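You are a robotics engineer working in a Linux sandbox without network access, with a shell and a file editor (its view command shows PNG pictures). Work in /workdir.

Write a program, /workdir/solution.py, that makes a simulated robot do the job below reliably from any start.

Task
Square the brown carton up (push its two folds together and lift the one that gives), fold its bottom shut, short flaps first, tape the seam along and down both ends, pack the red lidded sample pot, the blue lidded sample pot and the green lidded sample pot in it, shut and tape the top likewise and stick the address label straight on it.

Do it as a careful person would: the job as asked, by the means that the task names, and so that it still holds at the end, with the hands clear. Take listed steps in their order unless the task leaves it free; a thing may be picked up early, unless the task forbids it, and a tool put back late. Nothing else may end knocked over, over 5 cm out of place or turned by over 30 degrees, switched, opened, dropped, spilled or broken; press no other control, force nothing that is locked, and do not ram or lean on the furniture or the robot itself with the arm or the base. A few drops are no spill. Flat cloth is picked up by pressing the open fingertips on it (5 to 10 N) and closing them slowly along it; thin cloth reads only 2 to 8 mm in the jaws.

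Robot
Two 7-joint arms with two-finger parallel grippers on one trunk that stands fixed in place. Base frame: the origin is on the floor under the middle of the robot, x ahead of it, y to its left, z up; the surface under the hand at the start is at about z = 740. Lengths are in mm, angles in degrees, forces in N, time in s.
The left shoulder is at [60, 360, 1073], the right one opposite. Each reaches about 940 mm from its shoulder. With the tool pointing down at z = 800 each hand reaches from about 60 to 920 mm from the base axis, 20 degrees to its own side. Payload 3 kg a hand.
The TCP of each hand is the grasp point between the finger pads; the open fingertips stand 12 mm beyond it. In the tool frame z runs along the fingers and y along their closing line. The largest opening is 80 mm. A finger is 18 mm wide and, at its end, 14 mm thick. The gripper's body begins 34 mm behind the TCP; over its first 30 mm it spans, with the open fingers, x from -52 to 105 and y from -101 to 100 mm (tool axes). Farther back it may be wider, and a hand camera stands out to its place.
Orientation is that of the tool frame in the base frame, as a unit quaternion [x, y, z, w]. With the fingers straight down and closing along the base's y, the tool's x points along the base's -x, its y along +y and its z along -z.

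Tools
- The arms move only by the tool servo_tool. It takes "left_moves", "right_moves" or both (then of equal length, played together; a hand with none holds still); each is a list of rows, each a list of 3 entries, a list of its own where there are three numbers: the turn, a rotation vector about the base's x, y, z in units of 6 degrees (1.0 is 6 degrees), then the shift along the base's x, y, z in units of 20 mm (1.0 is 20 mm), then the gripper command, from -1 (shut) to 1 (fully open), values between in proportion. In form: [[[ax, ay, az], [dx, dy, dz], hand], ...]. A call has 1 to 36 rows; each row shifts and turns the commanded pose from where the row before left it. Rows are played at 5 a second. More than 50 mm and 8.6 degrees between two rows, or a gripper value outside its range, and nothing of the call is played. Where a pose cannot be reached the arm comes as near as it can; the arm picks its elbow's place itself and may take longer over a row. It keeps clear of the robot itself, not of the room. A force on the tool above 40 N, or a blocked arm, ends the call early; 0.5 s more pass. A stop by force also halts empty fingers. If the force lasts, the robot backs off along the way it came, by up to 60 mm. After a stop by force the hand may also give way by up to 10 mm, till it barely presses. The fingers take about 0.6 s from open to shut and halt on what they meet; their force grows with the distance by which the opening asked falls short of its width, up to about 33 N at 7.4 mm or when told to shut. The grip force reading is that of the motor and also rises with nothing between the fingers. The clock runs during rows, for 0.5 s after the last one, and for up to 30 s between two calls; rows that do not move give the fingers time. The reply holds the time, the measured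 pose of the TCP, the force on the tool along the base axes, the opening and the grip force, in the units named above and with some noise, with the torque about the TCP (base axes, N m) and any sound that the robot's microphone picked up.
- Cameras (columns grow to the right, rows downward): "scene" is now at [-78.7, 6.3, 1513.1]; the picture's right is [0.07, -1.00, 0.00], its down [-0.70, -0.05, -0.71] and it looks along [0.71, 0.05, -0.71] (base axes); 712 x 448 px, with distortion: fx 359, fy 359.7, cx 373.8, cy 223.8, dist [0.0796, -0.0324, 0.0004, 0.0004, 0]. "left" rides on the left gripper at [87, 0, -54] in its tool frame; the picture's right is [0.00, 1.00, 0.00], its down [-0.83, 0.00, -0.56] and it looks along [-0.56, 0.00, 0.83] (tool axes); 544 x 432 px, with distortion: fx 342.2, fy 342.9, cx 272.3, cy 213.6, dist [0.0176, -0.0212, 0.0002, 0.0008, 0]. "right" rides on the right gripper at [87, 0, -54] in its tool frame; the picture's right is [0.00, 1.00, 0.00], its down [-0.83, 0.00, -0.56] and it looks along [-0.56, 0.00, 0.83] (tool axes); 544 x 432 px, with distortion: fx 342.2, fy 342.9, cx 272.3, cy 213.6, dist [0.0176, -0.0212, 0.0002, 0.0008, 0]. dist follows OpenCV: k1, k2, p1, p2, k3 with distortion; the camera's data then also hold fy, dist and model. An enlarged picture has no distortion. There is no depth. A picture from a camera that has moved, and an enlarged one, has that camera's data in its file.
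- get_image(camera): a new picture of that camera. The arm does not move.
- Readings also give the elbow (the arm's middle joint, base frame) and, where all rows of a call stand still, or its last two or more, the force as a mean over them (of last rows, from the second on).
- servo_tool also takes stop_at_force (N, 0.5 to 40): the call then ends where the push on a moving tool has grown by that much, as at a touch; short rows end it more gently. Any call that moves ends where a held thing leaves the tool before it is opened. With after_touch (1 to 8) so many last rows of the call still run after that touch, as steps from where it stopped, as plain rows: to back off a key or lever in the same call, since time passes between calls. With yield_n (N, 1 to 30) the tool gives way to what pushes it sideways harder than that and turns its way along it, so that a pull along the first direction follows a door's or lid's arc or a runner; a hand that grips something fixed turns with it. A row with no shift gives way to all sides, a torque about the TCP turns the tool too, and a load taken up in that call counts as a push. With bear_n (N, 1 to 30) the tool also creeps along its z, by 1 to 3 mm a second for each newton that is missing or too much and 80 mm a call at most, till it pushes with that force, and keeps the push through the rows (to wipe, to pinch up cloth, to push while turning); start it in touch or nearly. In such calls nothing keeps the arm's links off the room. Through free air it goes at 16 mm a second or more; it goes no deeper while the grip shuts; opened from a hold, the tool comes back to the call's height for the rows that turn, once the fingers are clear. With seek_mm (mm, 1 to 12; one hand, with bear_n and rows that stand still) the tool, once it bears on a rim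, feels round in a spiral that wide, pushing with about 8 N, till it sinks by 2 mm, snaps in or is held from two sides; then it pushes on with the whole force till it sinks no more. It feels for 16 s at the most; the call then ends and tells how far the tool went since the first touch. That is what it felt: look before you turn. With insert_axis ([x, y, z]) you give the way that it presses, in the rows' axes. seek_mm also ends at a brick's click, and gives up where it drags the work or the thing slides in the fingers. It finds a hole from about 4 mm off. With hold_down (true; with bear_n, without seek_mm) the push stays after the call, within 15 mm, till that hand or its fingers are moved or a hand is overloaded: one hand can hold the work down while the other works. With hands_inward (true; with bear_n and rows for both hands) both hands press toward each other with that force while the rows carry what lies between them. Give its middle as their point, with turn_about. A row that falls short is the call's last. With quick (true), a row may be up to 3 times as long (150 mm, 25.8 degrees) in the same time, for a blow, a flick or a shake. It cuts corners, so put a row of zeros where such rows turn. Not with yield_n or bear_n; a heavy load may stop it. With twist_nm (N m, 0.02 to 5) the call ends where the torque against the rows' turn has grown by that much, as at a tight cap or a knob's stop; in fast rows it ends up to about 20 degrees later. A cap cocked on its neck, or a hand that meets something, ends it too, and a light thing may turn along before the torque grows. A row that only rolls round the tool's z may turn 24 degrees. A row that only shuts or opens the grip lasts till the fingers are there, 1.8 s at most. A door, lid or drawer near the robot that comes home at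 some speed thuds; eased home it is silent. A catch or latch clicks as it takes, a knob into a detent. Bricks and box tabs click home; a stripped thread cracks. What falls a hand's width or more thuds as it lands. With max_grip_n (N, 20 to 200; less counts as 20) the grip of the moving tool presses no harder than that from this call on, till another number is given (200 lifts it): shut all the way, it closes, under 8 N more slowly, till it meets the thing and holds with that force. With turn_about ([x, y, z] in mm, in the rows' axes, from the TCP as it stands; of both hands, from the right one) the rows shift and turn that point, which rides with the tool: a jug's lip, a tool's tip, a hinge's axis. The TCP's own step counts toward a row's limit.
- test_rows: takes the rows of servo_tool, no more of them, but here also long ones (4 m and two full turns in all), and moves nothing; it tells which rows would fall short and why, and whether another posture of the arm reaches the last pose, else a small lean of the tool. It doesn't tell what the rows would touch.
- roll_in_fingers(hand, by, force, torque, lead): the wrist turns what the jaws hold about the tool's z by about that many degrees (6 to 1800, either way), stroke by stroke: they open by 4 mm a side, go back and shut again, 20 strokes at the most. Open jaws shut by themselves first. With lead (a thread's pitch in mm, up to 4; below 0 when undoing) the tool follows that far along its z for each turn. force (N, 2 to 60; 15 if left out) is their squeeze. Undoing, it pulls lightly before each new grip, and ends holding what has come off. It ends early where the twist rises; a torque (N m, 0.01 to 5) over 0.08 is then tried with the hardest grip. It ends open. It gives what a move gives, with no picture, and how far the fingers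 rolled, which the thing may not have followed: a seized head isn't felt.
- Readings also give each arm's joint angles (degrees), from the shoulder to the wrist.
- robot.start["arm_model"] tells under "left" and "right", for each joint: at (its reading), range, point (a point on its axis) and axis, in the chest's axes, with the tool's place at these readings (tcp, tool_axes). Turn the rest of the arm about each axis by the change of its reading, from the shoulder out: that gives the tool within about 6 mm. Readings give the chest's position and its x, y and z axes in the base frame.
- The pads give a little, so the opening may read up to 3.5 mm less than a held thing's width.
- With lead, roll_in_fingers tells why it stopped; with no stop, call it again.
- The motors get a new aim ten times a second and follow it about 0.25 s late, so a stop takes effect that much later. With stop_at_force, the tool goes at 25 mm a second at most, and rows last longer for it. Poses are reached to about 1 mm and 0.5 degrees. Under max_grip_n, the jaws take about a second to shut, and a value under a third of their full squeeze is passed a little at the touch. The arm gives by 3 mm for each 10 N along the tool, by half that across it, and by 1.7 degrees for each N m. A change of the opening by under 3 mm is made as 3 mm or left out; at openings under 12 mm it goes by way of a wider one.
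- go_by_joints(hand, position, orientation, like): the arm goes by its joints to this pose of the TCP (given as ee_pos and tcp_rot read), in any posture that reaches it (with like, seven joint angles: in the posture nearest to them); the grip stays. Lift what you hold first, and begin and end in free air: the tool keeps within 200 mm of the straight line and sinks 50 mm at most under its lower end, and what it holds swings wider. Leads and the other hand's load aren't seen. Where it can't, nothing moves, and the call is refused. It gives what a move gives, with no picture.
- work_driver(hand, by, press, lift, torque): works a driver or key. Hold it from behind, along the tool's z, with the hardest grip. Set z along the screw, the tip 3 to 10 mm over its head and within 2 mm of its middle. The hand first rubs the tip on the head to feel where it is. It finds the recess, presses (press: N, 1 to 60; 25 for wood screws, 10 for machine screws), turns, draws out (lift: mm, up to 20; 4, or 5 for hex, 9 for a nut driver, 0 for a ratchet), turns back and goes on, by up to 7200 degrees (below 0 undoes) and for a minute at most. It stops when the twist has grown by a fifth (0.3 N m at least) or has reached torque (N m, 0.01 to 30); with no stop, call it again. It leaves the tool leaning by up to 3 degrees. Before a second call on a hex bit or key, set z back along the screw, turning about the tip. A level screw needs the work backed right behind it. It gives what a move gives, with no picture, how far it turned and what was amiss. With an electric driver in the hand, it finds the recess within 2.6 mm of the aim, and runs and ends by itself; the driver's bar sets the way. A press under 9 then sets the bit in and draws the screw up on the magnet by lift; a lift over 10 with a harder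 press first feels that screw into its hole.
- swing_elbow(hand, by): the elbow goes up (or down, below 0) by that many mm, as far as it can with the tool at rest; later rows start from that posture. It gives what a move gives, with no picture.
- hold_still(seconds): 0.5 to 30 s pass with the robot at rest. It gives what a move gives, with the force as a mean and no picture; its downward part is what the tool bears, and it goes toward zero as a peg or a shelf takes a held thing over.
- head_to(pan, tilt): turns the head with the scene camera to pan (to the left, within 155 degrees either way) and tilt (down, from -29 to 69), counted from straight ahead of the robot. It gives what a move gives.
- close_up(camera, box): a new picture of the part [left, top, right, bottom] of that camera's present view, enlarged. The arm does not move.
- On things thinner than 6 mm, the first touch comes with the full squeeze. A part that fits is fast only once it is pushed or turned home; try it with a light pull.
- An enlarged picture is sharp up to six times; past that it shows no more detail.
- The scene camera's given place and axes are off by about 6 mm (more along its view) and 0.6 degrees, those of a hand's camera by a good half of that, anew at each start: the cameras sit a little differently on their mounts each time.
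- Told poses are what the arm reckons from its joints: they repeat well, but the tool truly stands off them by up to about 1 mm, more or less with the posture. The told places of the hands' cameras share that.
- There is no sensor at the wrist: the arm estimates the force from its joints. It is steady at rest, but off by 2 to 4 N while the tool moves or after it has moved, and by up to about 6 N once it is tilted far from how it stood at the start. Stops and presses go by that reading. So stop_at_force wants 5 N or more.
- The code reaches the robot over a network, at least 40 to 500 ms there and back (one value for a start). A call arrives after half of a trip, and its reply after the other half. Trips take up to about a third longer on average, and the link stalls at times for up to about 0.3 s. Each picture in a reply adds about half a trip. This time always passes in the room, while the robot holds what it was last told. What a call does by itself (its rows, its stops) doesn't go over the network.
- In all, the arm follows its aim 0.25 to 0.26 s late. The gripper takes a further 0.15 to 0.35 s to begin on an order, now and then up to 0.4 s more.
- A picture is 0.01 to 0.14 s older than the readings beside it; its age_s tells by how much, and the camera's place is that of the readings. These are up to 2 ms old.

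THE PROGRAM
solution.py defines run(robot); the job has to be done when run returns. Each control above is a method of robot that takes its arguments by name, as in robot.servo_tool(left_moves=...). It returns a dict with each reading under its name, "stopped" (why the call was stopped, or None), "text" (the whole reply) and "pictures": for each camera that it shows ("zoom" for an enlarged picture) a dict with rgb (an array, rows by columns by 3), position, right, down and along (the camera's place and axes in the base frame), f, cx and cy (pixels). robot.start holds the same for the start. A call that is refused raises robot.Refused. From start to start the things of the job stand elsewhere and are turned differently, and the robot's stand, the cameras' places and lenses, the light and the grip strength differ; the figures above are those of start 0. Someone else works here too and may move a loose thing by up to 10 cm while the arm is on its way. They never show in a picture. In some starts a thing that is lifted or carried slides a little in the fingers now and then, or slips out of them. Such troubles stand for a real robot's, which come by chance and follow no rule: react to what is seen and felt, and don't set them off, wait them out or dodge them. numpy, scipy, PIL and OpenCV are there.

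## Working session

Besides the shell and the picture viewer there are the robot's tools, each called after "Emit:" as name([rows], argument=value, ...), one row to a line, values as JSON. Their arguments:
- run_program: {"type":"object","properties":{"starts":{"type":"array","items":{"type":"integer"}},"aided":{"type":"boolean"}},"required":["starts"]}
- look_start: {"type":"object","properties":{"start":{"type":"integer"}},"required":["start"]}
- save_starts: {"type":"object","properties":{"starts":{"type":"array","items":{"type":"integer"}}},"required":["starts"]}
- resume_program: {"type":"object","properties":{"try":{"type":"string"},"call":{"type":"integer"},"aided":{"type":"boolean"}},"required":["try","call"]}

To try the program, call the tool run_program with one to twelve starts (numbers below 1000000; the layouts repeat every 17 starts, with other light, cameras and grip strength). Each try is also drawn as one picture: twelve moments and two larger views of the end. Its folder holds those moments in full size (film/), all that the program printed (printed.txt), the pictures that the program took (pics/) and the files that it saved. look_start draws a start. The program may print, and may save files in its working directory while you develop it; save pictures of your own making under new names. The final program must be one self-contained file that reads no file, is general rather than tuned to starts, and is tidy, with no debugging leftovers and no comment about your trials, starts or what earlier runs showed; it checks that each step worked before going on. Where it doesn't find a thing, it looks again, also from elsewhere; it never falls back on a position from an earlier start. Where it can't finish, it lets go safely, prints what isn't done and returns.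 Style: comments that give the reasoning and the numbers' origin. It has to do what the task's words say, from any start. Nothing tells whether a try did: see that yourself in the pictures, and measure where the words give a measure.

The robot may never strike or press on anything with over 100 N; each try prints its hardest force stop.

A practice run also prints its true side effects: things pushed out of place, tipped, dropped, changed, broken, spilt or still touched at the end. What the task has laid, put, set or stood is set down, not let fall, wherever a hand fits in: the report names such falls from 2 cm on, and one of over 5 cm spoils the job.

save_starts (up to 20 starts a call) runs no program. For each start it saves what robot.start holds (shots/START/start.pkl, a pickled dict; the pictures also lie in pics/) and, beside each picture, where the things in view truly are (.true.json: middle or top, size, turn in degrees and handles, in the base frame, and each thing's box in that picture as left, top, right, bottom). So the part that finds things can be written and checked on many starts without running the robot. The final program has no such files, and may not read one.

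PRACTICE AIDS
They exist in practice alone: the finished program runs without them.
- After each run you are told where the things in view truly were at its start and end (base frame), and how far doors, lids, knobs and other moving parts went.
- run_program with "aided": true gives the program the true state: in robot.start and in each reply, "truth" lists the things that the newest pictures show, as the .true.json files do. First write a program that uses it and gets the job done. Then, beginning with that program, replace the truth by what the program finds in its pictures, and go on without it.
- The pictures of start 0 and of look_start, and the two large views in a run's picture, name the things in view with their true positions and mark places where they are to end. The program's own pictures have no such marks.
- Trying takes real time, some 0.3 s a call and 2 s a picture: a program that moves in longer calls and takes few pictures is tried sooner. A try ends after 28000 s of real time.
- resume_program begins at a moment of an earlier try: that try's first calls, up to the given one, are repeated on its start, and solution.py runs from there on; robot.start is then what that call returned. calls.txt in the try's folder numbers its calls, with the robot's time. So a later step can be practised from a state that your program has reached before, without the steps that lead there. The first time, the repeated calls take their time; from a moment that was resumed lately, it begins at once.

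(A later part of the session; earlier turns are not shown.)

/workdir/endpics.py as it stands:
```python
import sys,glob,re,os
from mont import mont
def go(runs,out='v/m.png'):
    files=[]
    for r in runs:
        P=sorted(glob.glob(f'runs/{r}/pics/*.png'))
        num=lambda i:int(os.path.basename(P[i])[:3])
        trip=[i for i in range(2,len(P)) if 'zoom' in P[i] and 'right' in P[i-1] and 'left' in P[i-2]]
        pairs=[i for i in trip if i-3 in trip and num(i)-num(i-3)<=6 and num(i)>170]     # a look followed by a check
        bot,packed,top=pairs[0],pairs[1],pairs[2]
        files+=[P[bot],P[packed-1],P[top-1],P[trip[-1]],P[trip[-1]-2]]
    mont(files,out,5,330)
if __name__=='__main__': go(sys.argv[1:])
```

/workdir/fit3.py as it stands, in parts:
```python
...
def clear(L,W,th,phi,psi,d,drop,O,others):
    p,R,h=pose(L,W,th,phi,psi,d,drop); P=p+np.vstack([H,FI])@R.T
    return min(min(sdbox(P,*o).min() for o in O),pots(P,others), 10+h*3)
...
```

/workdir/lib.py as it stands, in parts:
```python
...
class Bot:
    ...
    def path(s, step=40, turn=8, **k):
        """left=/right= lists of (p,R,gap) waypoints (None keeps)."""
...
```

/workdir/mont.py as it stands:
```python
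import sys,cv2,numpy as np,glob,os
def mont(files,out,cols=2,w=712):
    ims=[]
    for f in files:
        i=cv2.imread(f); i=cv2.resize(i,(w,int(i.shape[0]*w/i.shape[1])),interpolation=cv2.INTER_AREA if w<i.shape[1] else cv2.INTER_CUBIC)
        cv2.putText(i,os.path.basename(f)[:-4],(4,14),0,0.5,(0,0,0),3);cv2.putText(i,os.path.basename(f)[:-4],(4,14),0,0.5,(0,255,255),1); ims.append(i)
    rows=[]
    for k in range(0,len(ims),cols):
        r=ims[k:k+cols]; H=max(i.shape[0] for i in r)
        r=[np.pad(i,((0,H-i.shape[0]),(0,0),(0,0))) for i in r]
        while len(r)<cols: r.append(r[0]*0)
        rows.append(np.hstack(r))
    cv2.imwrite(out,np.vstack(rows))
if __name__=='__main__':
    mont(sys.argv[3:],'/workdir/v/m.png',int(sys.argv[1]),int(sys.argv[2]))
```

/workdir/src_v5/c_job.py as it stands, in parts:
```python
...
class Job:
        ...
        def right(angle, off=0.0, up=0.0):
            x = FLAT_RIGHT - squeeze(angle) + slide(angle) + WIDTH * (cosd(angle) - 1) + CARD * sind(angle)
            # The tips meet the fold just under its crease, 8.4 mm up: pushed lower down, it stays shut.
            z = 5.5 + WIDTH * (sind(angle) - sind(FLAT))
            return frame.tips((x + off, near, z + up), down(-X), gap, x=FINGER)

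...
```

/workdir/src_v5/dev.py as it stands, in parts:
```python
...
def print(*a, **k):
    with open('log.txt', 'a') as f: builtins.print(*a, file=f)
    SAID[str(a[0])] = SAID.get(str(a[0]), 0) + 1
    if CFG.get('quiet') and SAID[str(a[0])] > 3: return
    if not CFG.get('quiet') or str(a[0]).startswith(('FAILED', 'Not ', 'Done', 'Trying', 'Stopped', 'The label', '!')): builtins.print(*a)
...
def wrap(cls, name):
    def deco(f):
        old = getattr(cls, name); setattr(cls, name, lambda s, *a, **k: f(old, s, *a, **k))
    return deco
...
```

View /workdir/v/m.png

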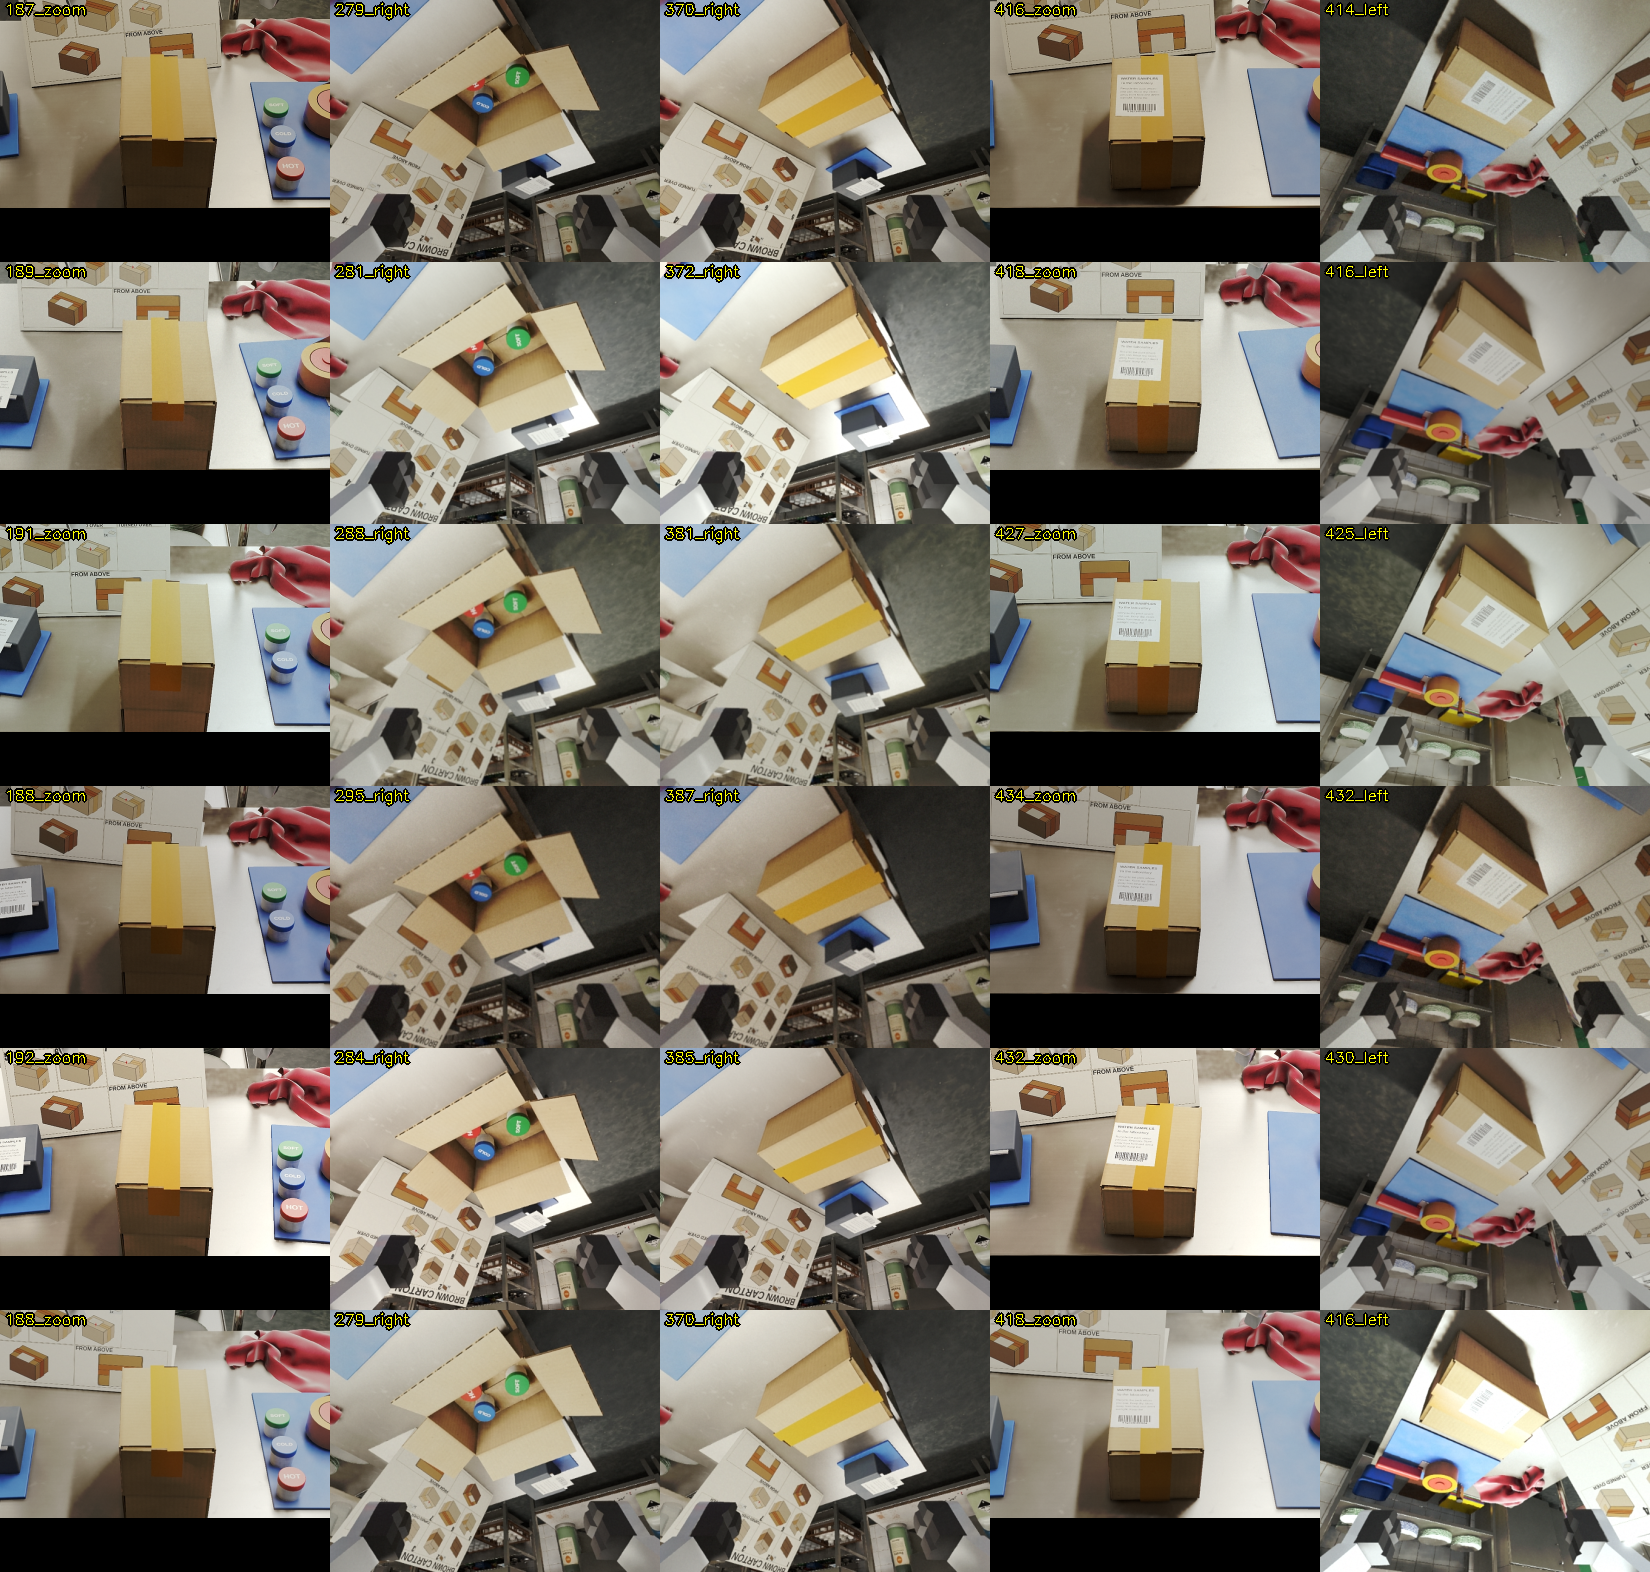

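```bash
cd /workdir; python3 endpics.py 134_start90 134_start91 134_start92 134_start93 134_start94; python3 - <<'E'
from mont import mont
import glob,os
F=[]
for r in ('134_start84','134_start85'):
    P=[p for p in sorted(glob.glob(f'runs/{r}/pics/*right.png')) if 100<int(os.path.basename(p)[:3])<192]
    print([os.path.basename(p)[:3] for p in P]); F+=P[:3]+P[3:6]+P[-2:]
mont(F,'v/m2.png',4,380)
E
```

```text
['103', '116', '138', '141', '145', '147', '187', '190']
['101', '114', '136', '140', '143', '146', '184', '187']
```

View /workdir/v/m.png

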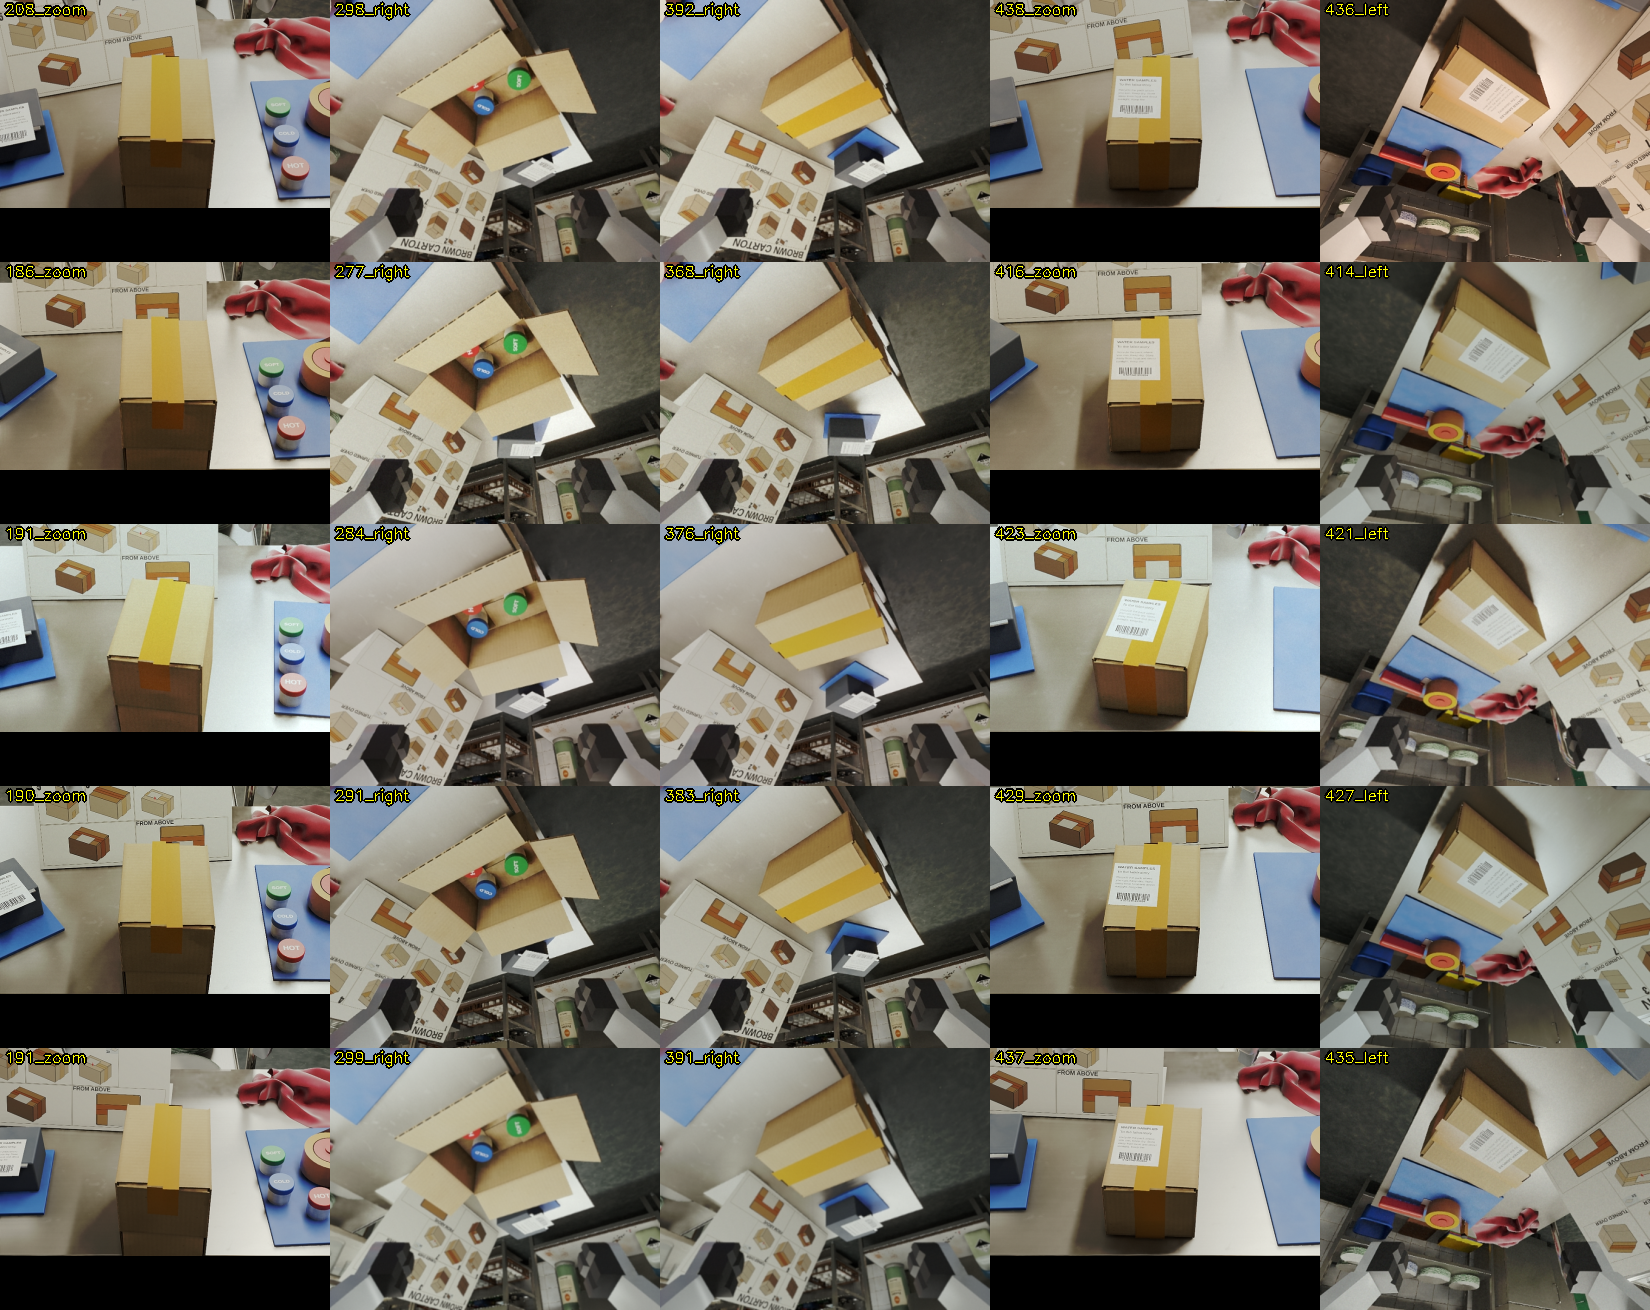

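View /workdir/v/m2.png

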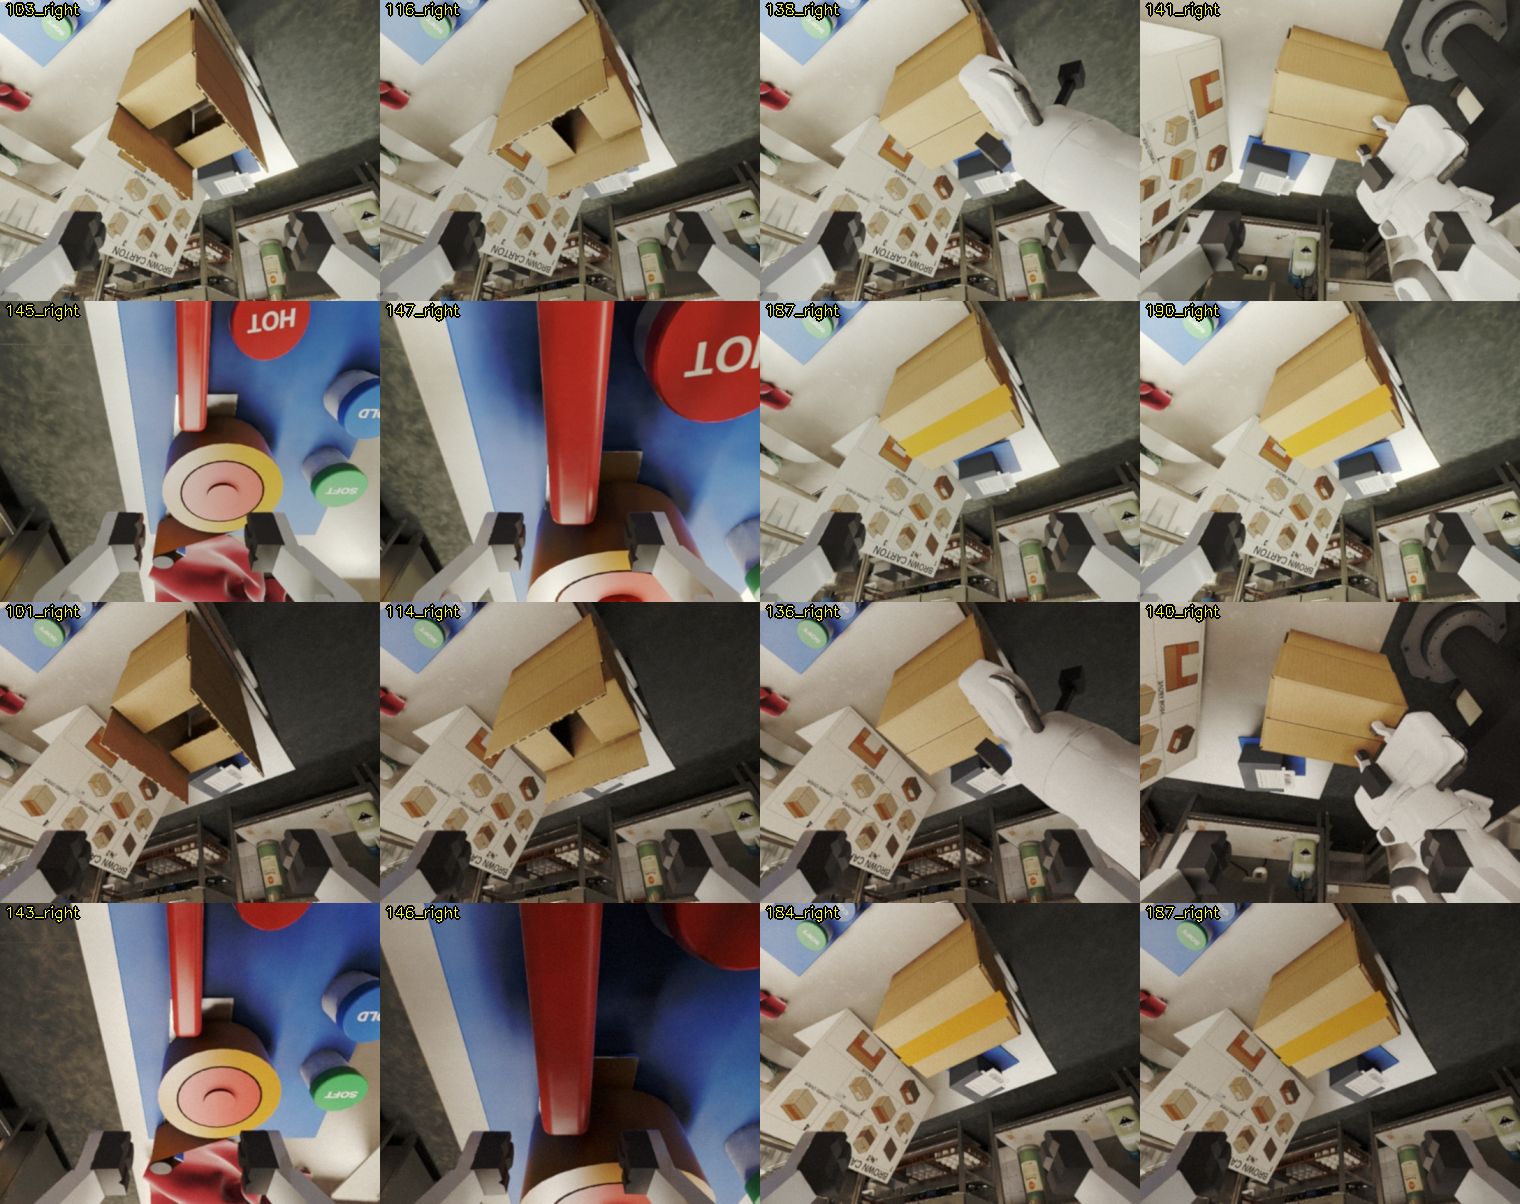

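```bash
cd /workdir; python3 - <<'E'
from mont import mont
import glob,os
F=[]
for r in ('134_start84','134_start85','134_start94'):
    P=[p for p in sorted(glob.glob(f'runs/{r}/pics/*zoom.png')) if int(os.path.basename(p)[:3])<100]
    print([os.path.basename(p)[:3] for p in P]); F+=P[1:6]
mont(F,'v/m2.png',5,320)
E
```

```text
['006', '018', '024', '032', '054', '079', '094']
['006', '017', '023', '031', '052', '077', '091']
['006', '018', '024', '032', '054', '079', '093']
```

View /workdir/v/m2.png

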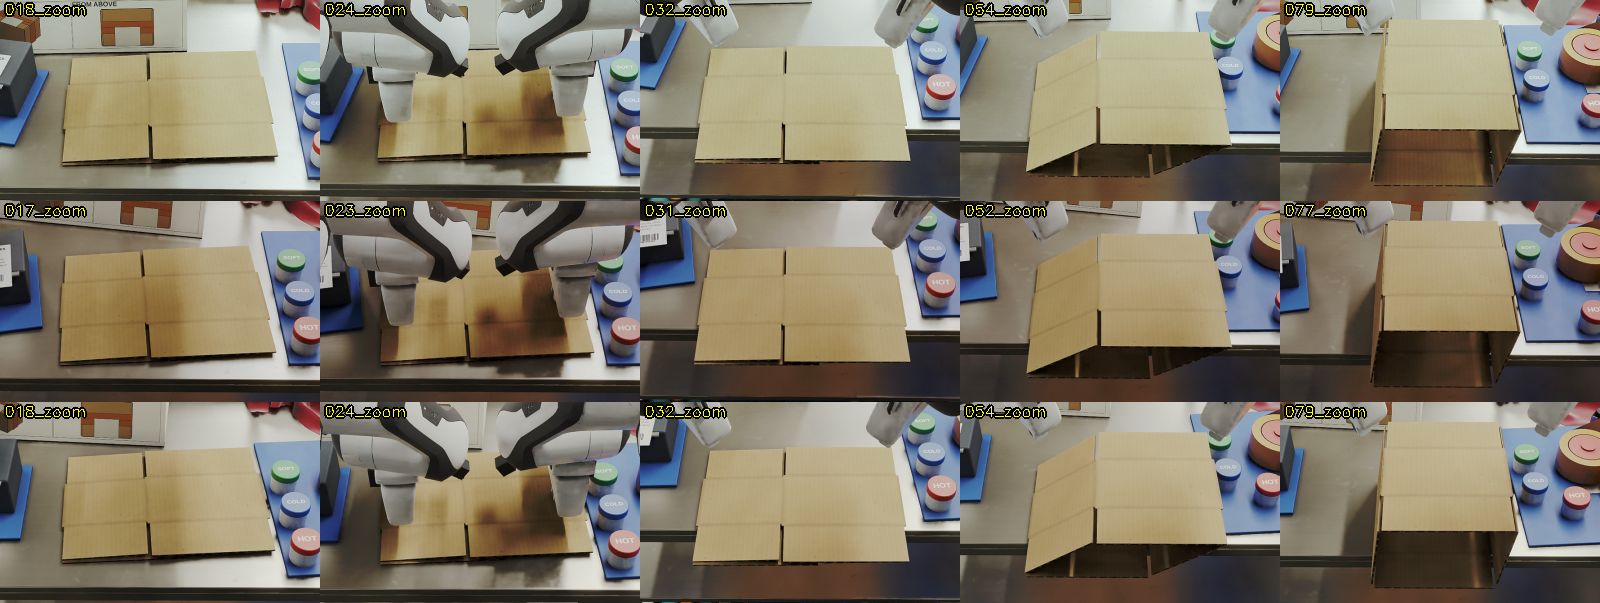

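```bash
cd /workdir; cp exp.py exp_fall.py; cat > exp.py <<'E'
ON = [0]
@wrap(Job, 'push_folds')
def _(old, s):
    ON[0] = 1; old(s); ON[0] = 0
@wrap(Job, 'overfold')
def _(old, s): raise KeyError('enough')
@wrap(Arms, 'call')
def _(old, s, tool, **k):
    if not ON[0] or ON[0] > 9 or 'right_moves' not in k: return old(s, tool, **k)
    n = len(k['right_moves'])
    for i in range(0, n, 3):
        r = old(s, tool, **{a: (v[i:i + 3] if a.endswith('_moves') else v) for a, v in k.items()})
        s.robot.T.clear(); s.robot.get_image(camera='left'); s.robot.get_image(camera='right'); s.robot.get_image(camera='scene')
        print('! %d hand' % ON[0], r['right_ee_pos'], r['right_force'], 'pot', s.robot.T.get('red lidded sample pot', {}).get('centre')); ON[0] += 1
    return r
E
./mk quiet exp=1 stop=2
```

```text
(no output)
```

Emit:
run_program(starts=[84], aided=true)

```text
start 84: the program ran to its end; ended at 105 s after 82 calls; force stops 0; side effects: none; picture: runs/136_start84/film.png
truly, at the start (base frame, mm): brown carton middle [692.0, 73.0, 742.0], turned -87.0 degrees; red lidded sample pot middle [574.0, -241.0, 770.0], turned -90.0 degrees; brown carton inside top [643.0, 70.0, 813.0], turned -87.0 degrees; blue lidded sample pot middle [654.0, -241.0, 770.0], turned -90.0 degrees; green lidded sample pot middle [734.0, -240.0, 770.0], turned -90.0 degrees; address label middle [684.0, 306.0, 823.0], turned -100.0 degrees; red tape gun middle [693.0, -365.0, 777.0], turned 0.0 degrees; sample board middle [700.0, -325.0, 744.0], turned -90.0 degrees; label feeder middle [717.0, 300.0, 785.0], turned -100.0 degrees; brown carton left bottom flap middle [604.0, 99.0, 748.0], turned to 0.0 degrees (shut 90.0, open 0.0); brown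 carton right bottom flap middle [614.0, -101.0, 744.0], turned to -0.0 degrees (shut 90.0, open 0.0); brown carton left wall middle [691.0, 103.0, 748.0], turned to 2.0 degrees (shut 90.0, open 0.0); brown carton front bottom flap middle [601.0, 68.0, 742.0], turned to 0.0 degrees (shut 90.0, open 0.0); brown carton back bottom flap middle [608.0, -71.0, 751.0], turned to 0.0 degrees (shut 90.0, open 0.0); label board middle [701.0, 303.0, 744.0], turned -100.0 degrees; brown carton right wall middle [701.0, -97.0, 744.0], turned to 2.0 degrees (shut 90.0, open 0.0)
truly, at the end (base frame, mm): brown carton middle [576.0, 8.0, 742.0], turned -90.0 degrees; red lidded sample pot middle [591.0, -313.0, 770.0], turned -87.0 degrees; brown carton inside top [526.0, 8.0, 813.0], turned -90.0 degrees; blue lidded sample pot middle [654.0, -241.0, 770.0], turned -90.0 degrees; green lidded sample pot middle [734.0, -240.0, 770.0], turned -90.0 degrees; address label middle [684.0, 306.0, 823.0], turned -100.0 degrees; brown carton back bottom flap middle [484.0, -106.0, 826.0], turned to 0.0 degrees (shut 90.0, open 0.0); brown carton back wall middle [576.0, -106.0, 826.0], turned to 145.1 degrees (shut 90.0, open 0.0); brown carton left bottom flap middle [488.0, 52.0, 785.0], turned to 0.0 degrees (shut 90.0, open 0.0); brown carton right bottom flap middle [488.0, -150.0, 782.0], turned to 0.0 degrees (shut 90.0, open 0.0); brown carton left wall middle [576.0, 52.0, 785.0], turned to 34.9 degrees (shut 90.0, open 0.0); brown carton right wall middle [576.0, -150.0, 782.0], turned to 34.9 degrees (shut 90.0, open 0.0); brown carton back top flap middle [667.0, -106.0, 826.0], turned to 0.0 degrees (shut 90.0, open 0.0); brown carton front bottom flap middle [484.0,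 8.0, 742.0], turned to 0.1 degrees (shut 90.0, open 0.0); brown carton left top flap middle [663.0, 52.0, 785.0], turned to 0.0 degrees (shut 90.0, open 0.0); brown carton right top flap middle [663.0, -150.0, 782.0], turned to 0.0 degrees (shut 90.0, open 0.0)
truly, parts that move: brown carton left bottom flap turns from 90 (shut) to 0 (open) degrees: 0 at the start, 0 to 0 on the way, 0 at the end; brown carton right bottom flap turns from 90 (shut) to 0 (open) degrees: -0 at the start, -0 to -0 on the way, 0 at the end; brown carton left wall turns from 90 (shut) to 0 (open) degrees: 2 at the start, 2 to 88.8 on the way, 34.9 at the end; brown carton front bottom flap turns from 90 (shut) to 0 (open) degrees: 0 at the start, 0 to 0.1 on the way, 0.1 at the end; brown carton back bottom flap turns from 90 (shut) to 0 (open) degrees: 0 at the start, 0 to 0 on the way, 0 at the end; brown carton right wall turns from 90 (shut) to 0 (open) degrees: 2 at the start, 2 to 34.9 on the way, 34.9 at the end; brown carton back wall turns from 90 (shut) to 0 (open) degrees: 178 at the start, 91.2 to 178 on the way, 145.1 at the end; brown carton left top flap turns from 90 (shut) to 0 (open) degrees: 0 at the start, 0 to 0 on the way, 0 at the end
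! 1 hand [490.0, -154.7, 1021.3] [1.1, 1.9, 1.6] pot [574.0, -241.0, 770.0]
! 2 hand [500.9, -162.8, 1018.9] [0.4, 2.3, -1.2] pot [574.0, -241.0, 770.0]
! 3 hand [511.8, -171.0, 1016.1] [1.4, 1.6, -0.1] pot [574.0, -241.0, 770.0]
! 4 hand [522.7, -179.5, 1013.2] [0.6, 1.3, 1.1] pot [574.0, -241.0, 770.0]
! 5 hand [533.5, -187.2, 1011.9] [1.0, 2.6, 1.6] pot [574.0, -241.0, 770.0]
! 6 hand [544.3, -195.4, 1009.2] [-0.1, 1.1, 1.0] pot [574.0, -241.0, 770.0]
! 7 hand [548.0, -198.1, 932.0] [1.0, 0.6, 0.9] pot [574.0, -241.0, 770.0]
! 8 hand [547.3, -198.3, 816.8] [0.4, 0.9, 0.5] pot [591.0, -313.0, 770.0]
! 9 hand [547.6, -198.0, 778.3] [0.6, 1.8, -0.2] pot [591.0, -313.0, 770.0]
FAILED 1 Traceback (most recent call last):
  File "solution.py", line 1051, in square
    self.overfold()
    ~~~~~~~~~~~~~^^
  File "solution.py", line 1826, in <lambda>
    old = getattr(cls, name); setattr(cls, name, lambda s, *a, **k: f(old, s, *a, **k))
                                                                    ~^^^^^^^^^^^^^^^^^
  File "<string>", line 6, in _
KeyError: 'enough'
```

```bash
cd /workdir; ./mk final; cmp solution.py solution_v5.py && echo restored
```

```text
restored
```

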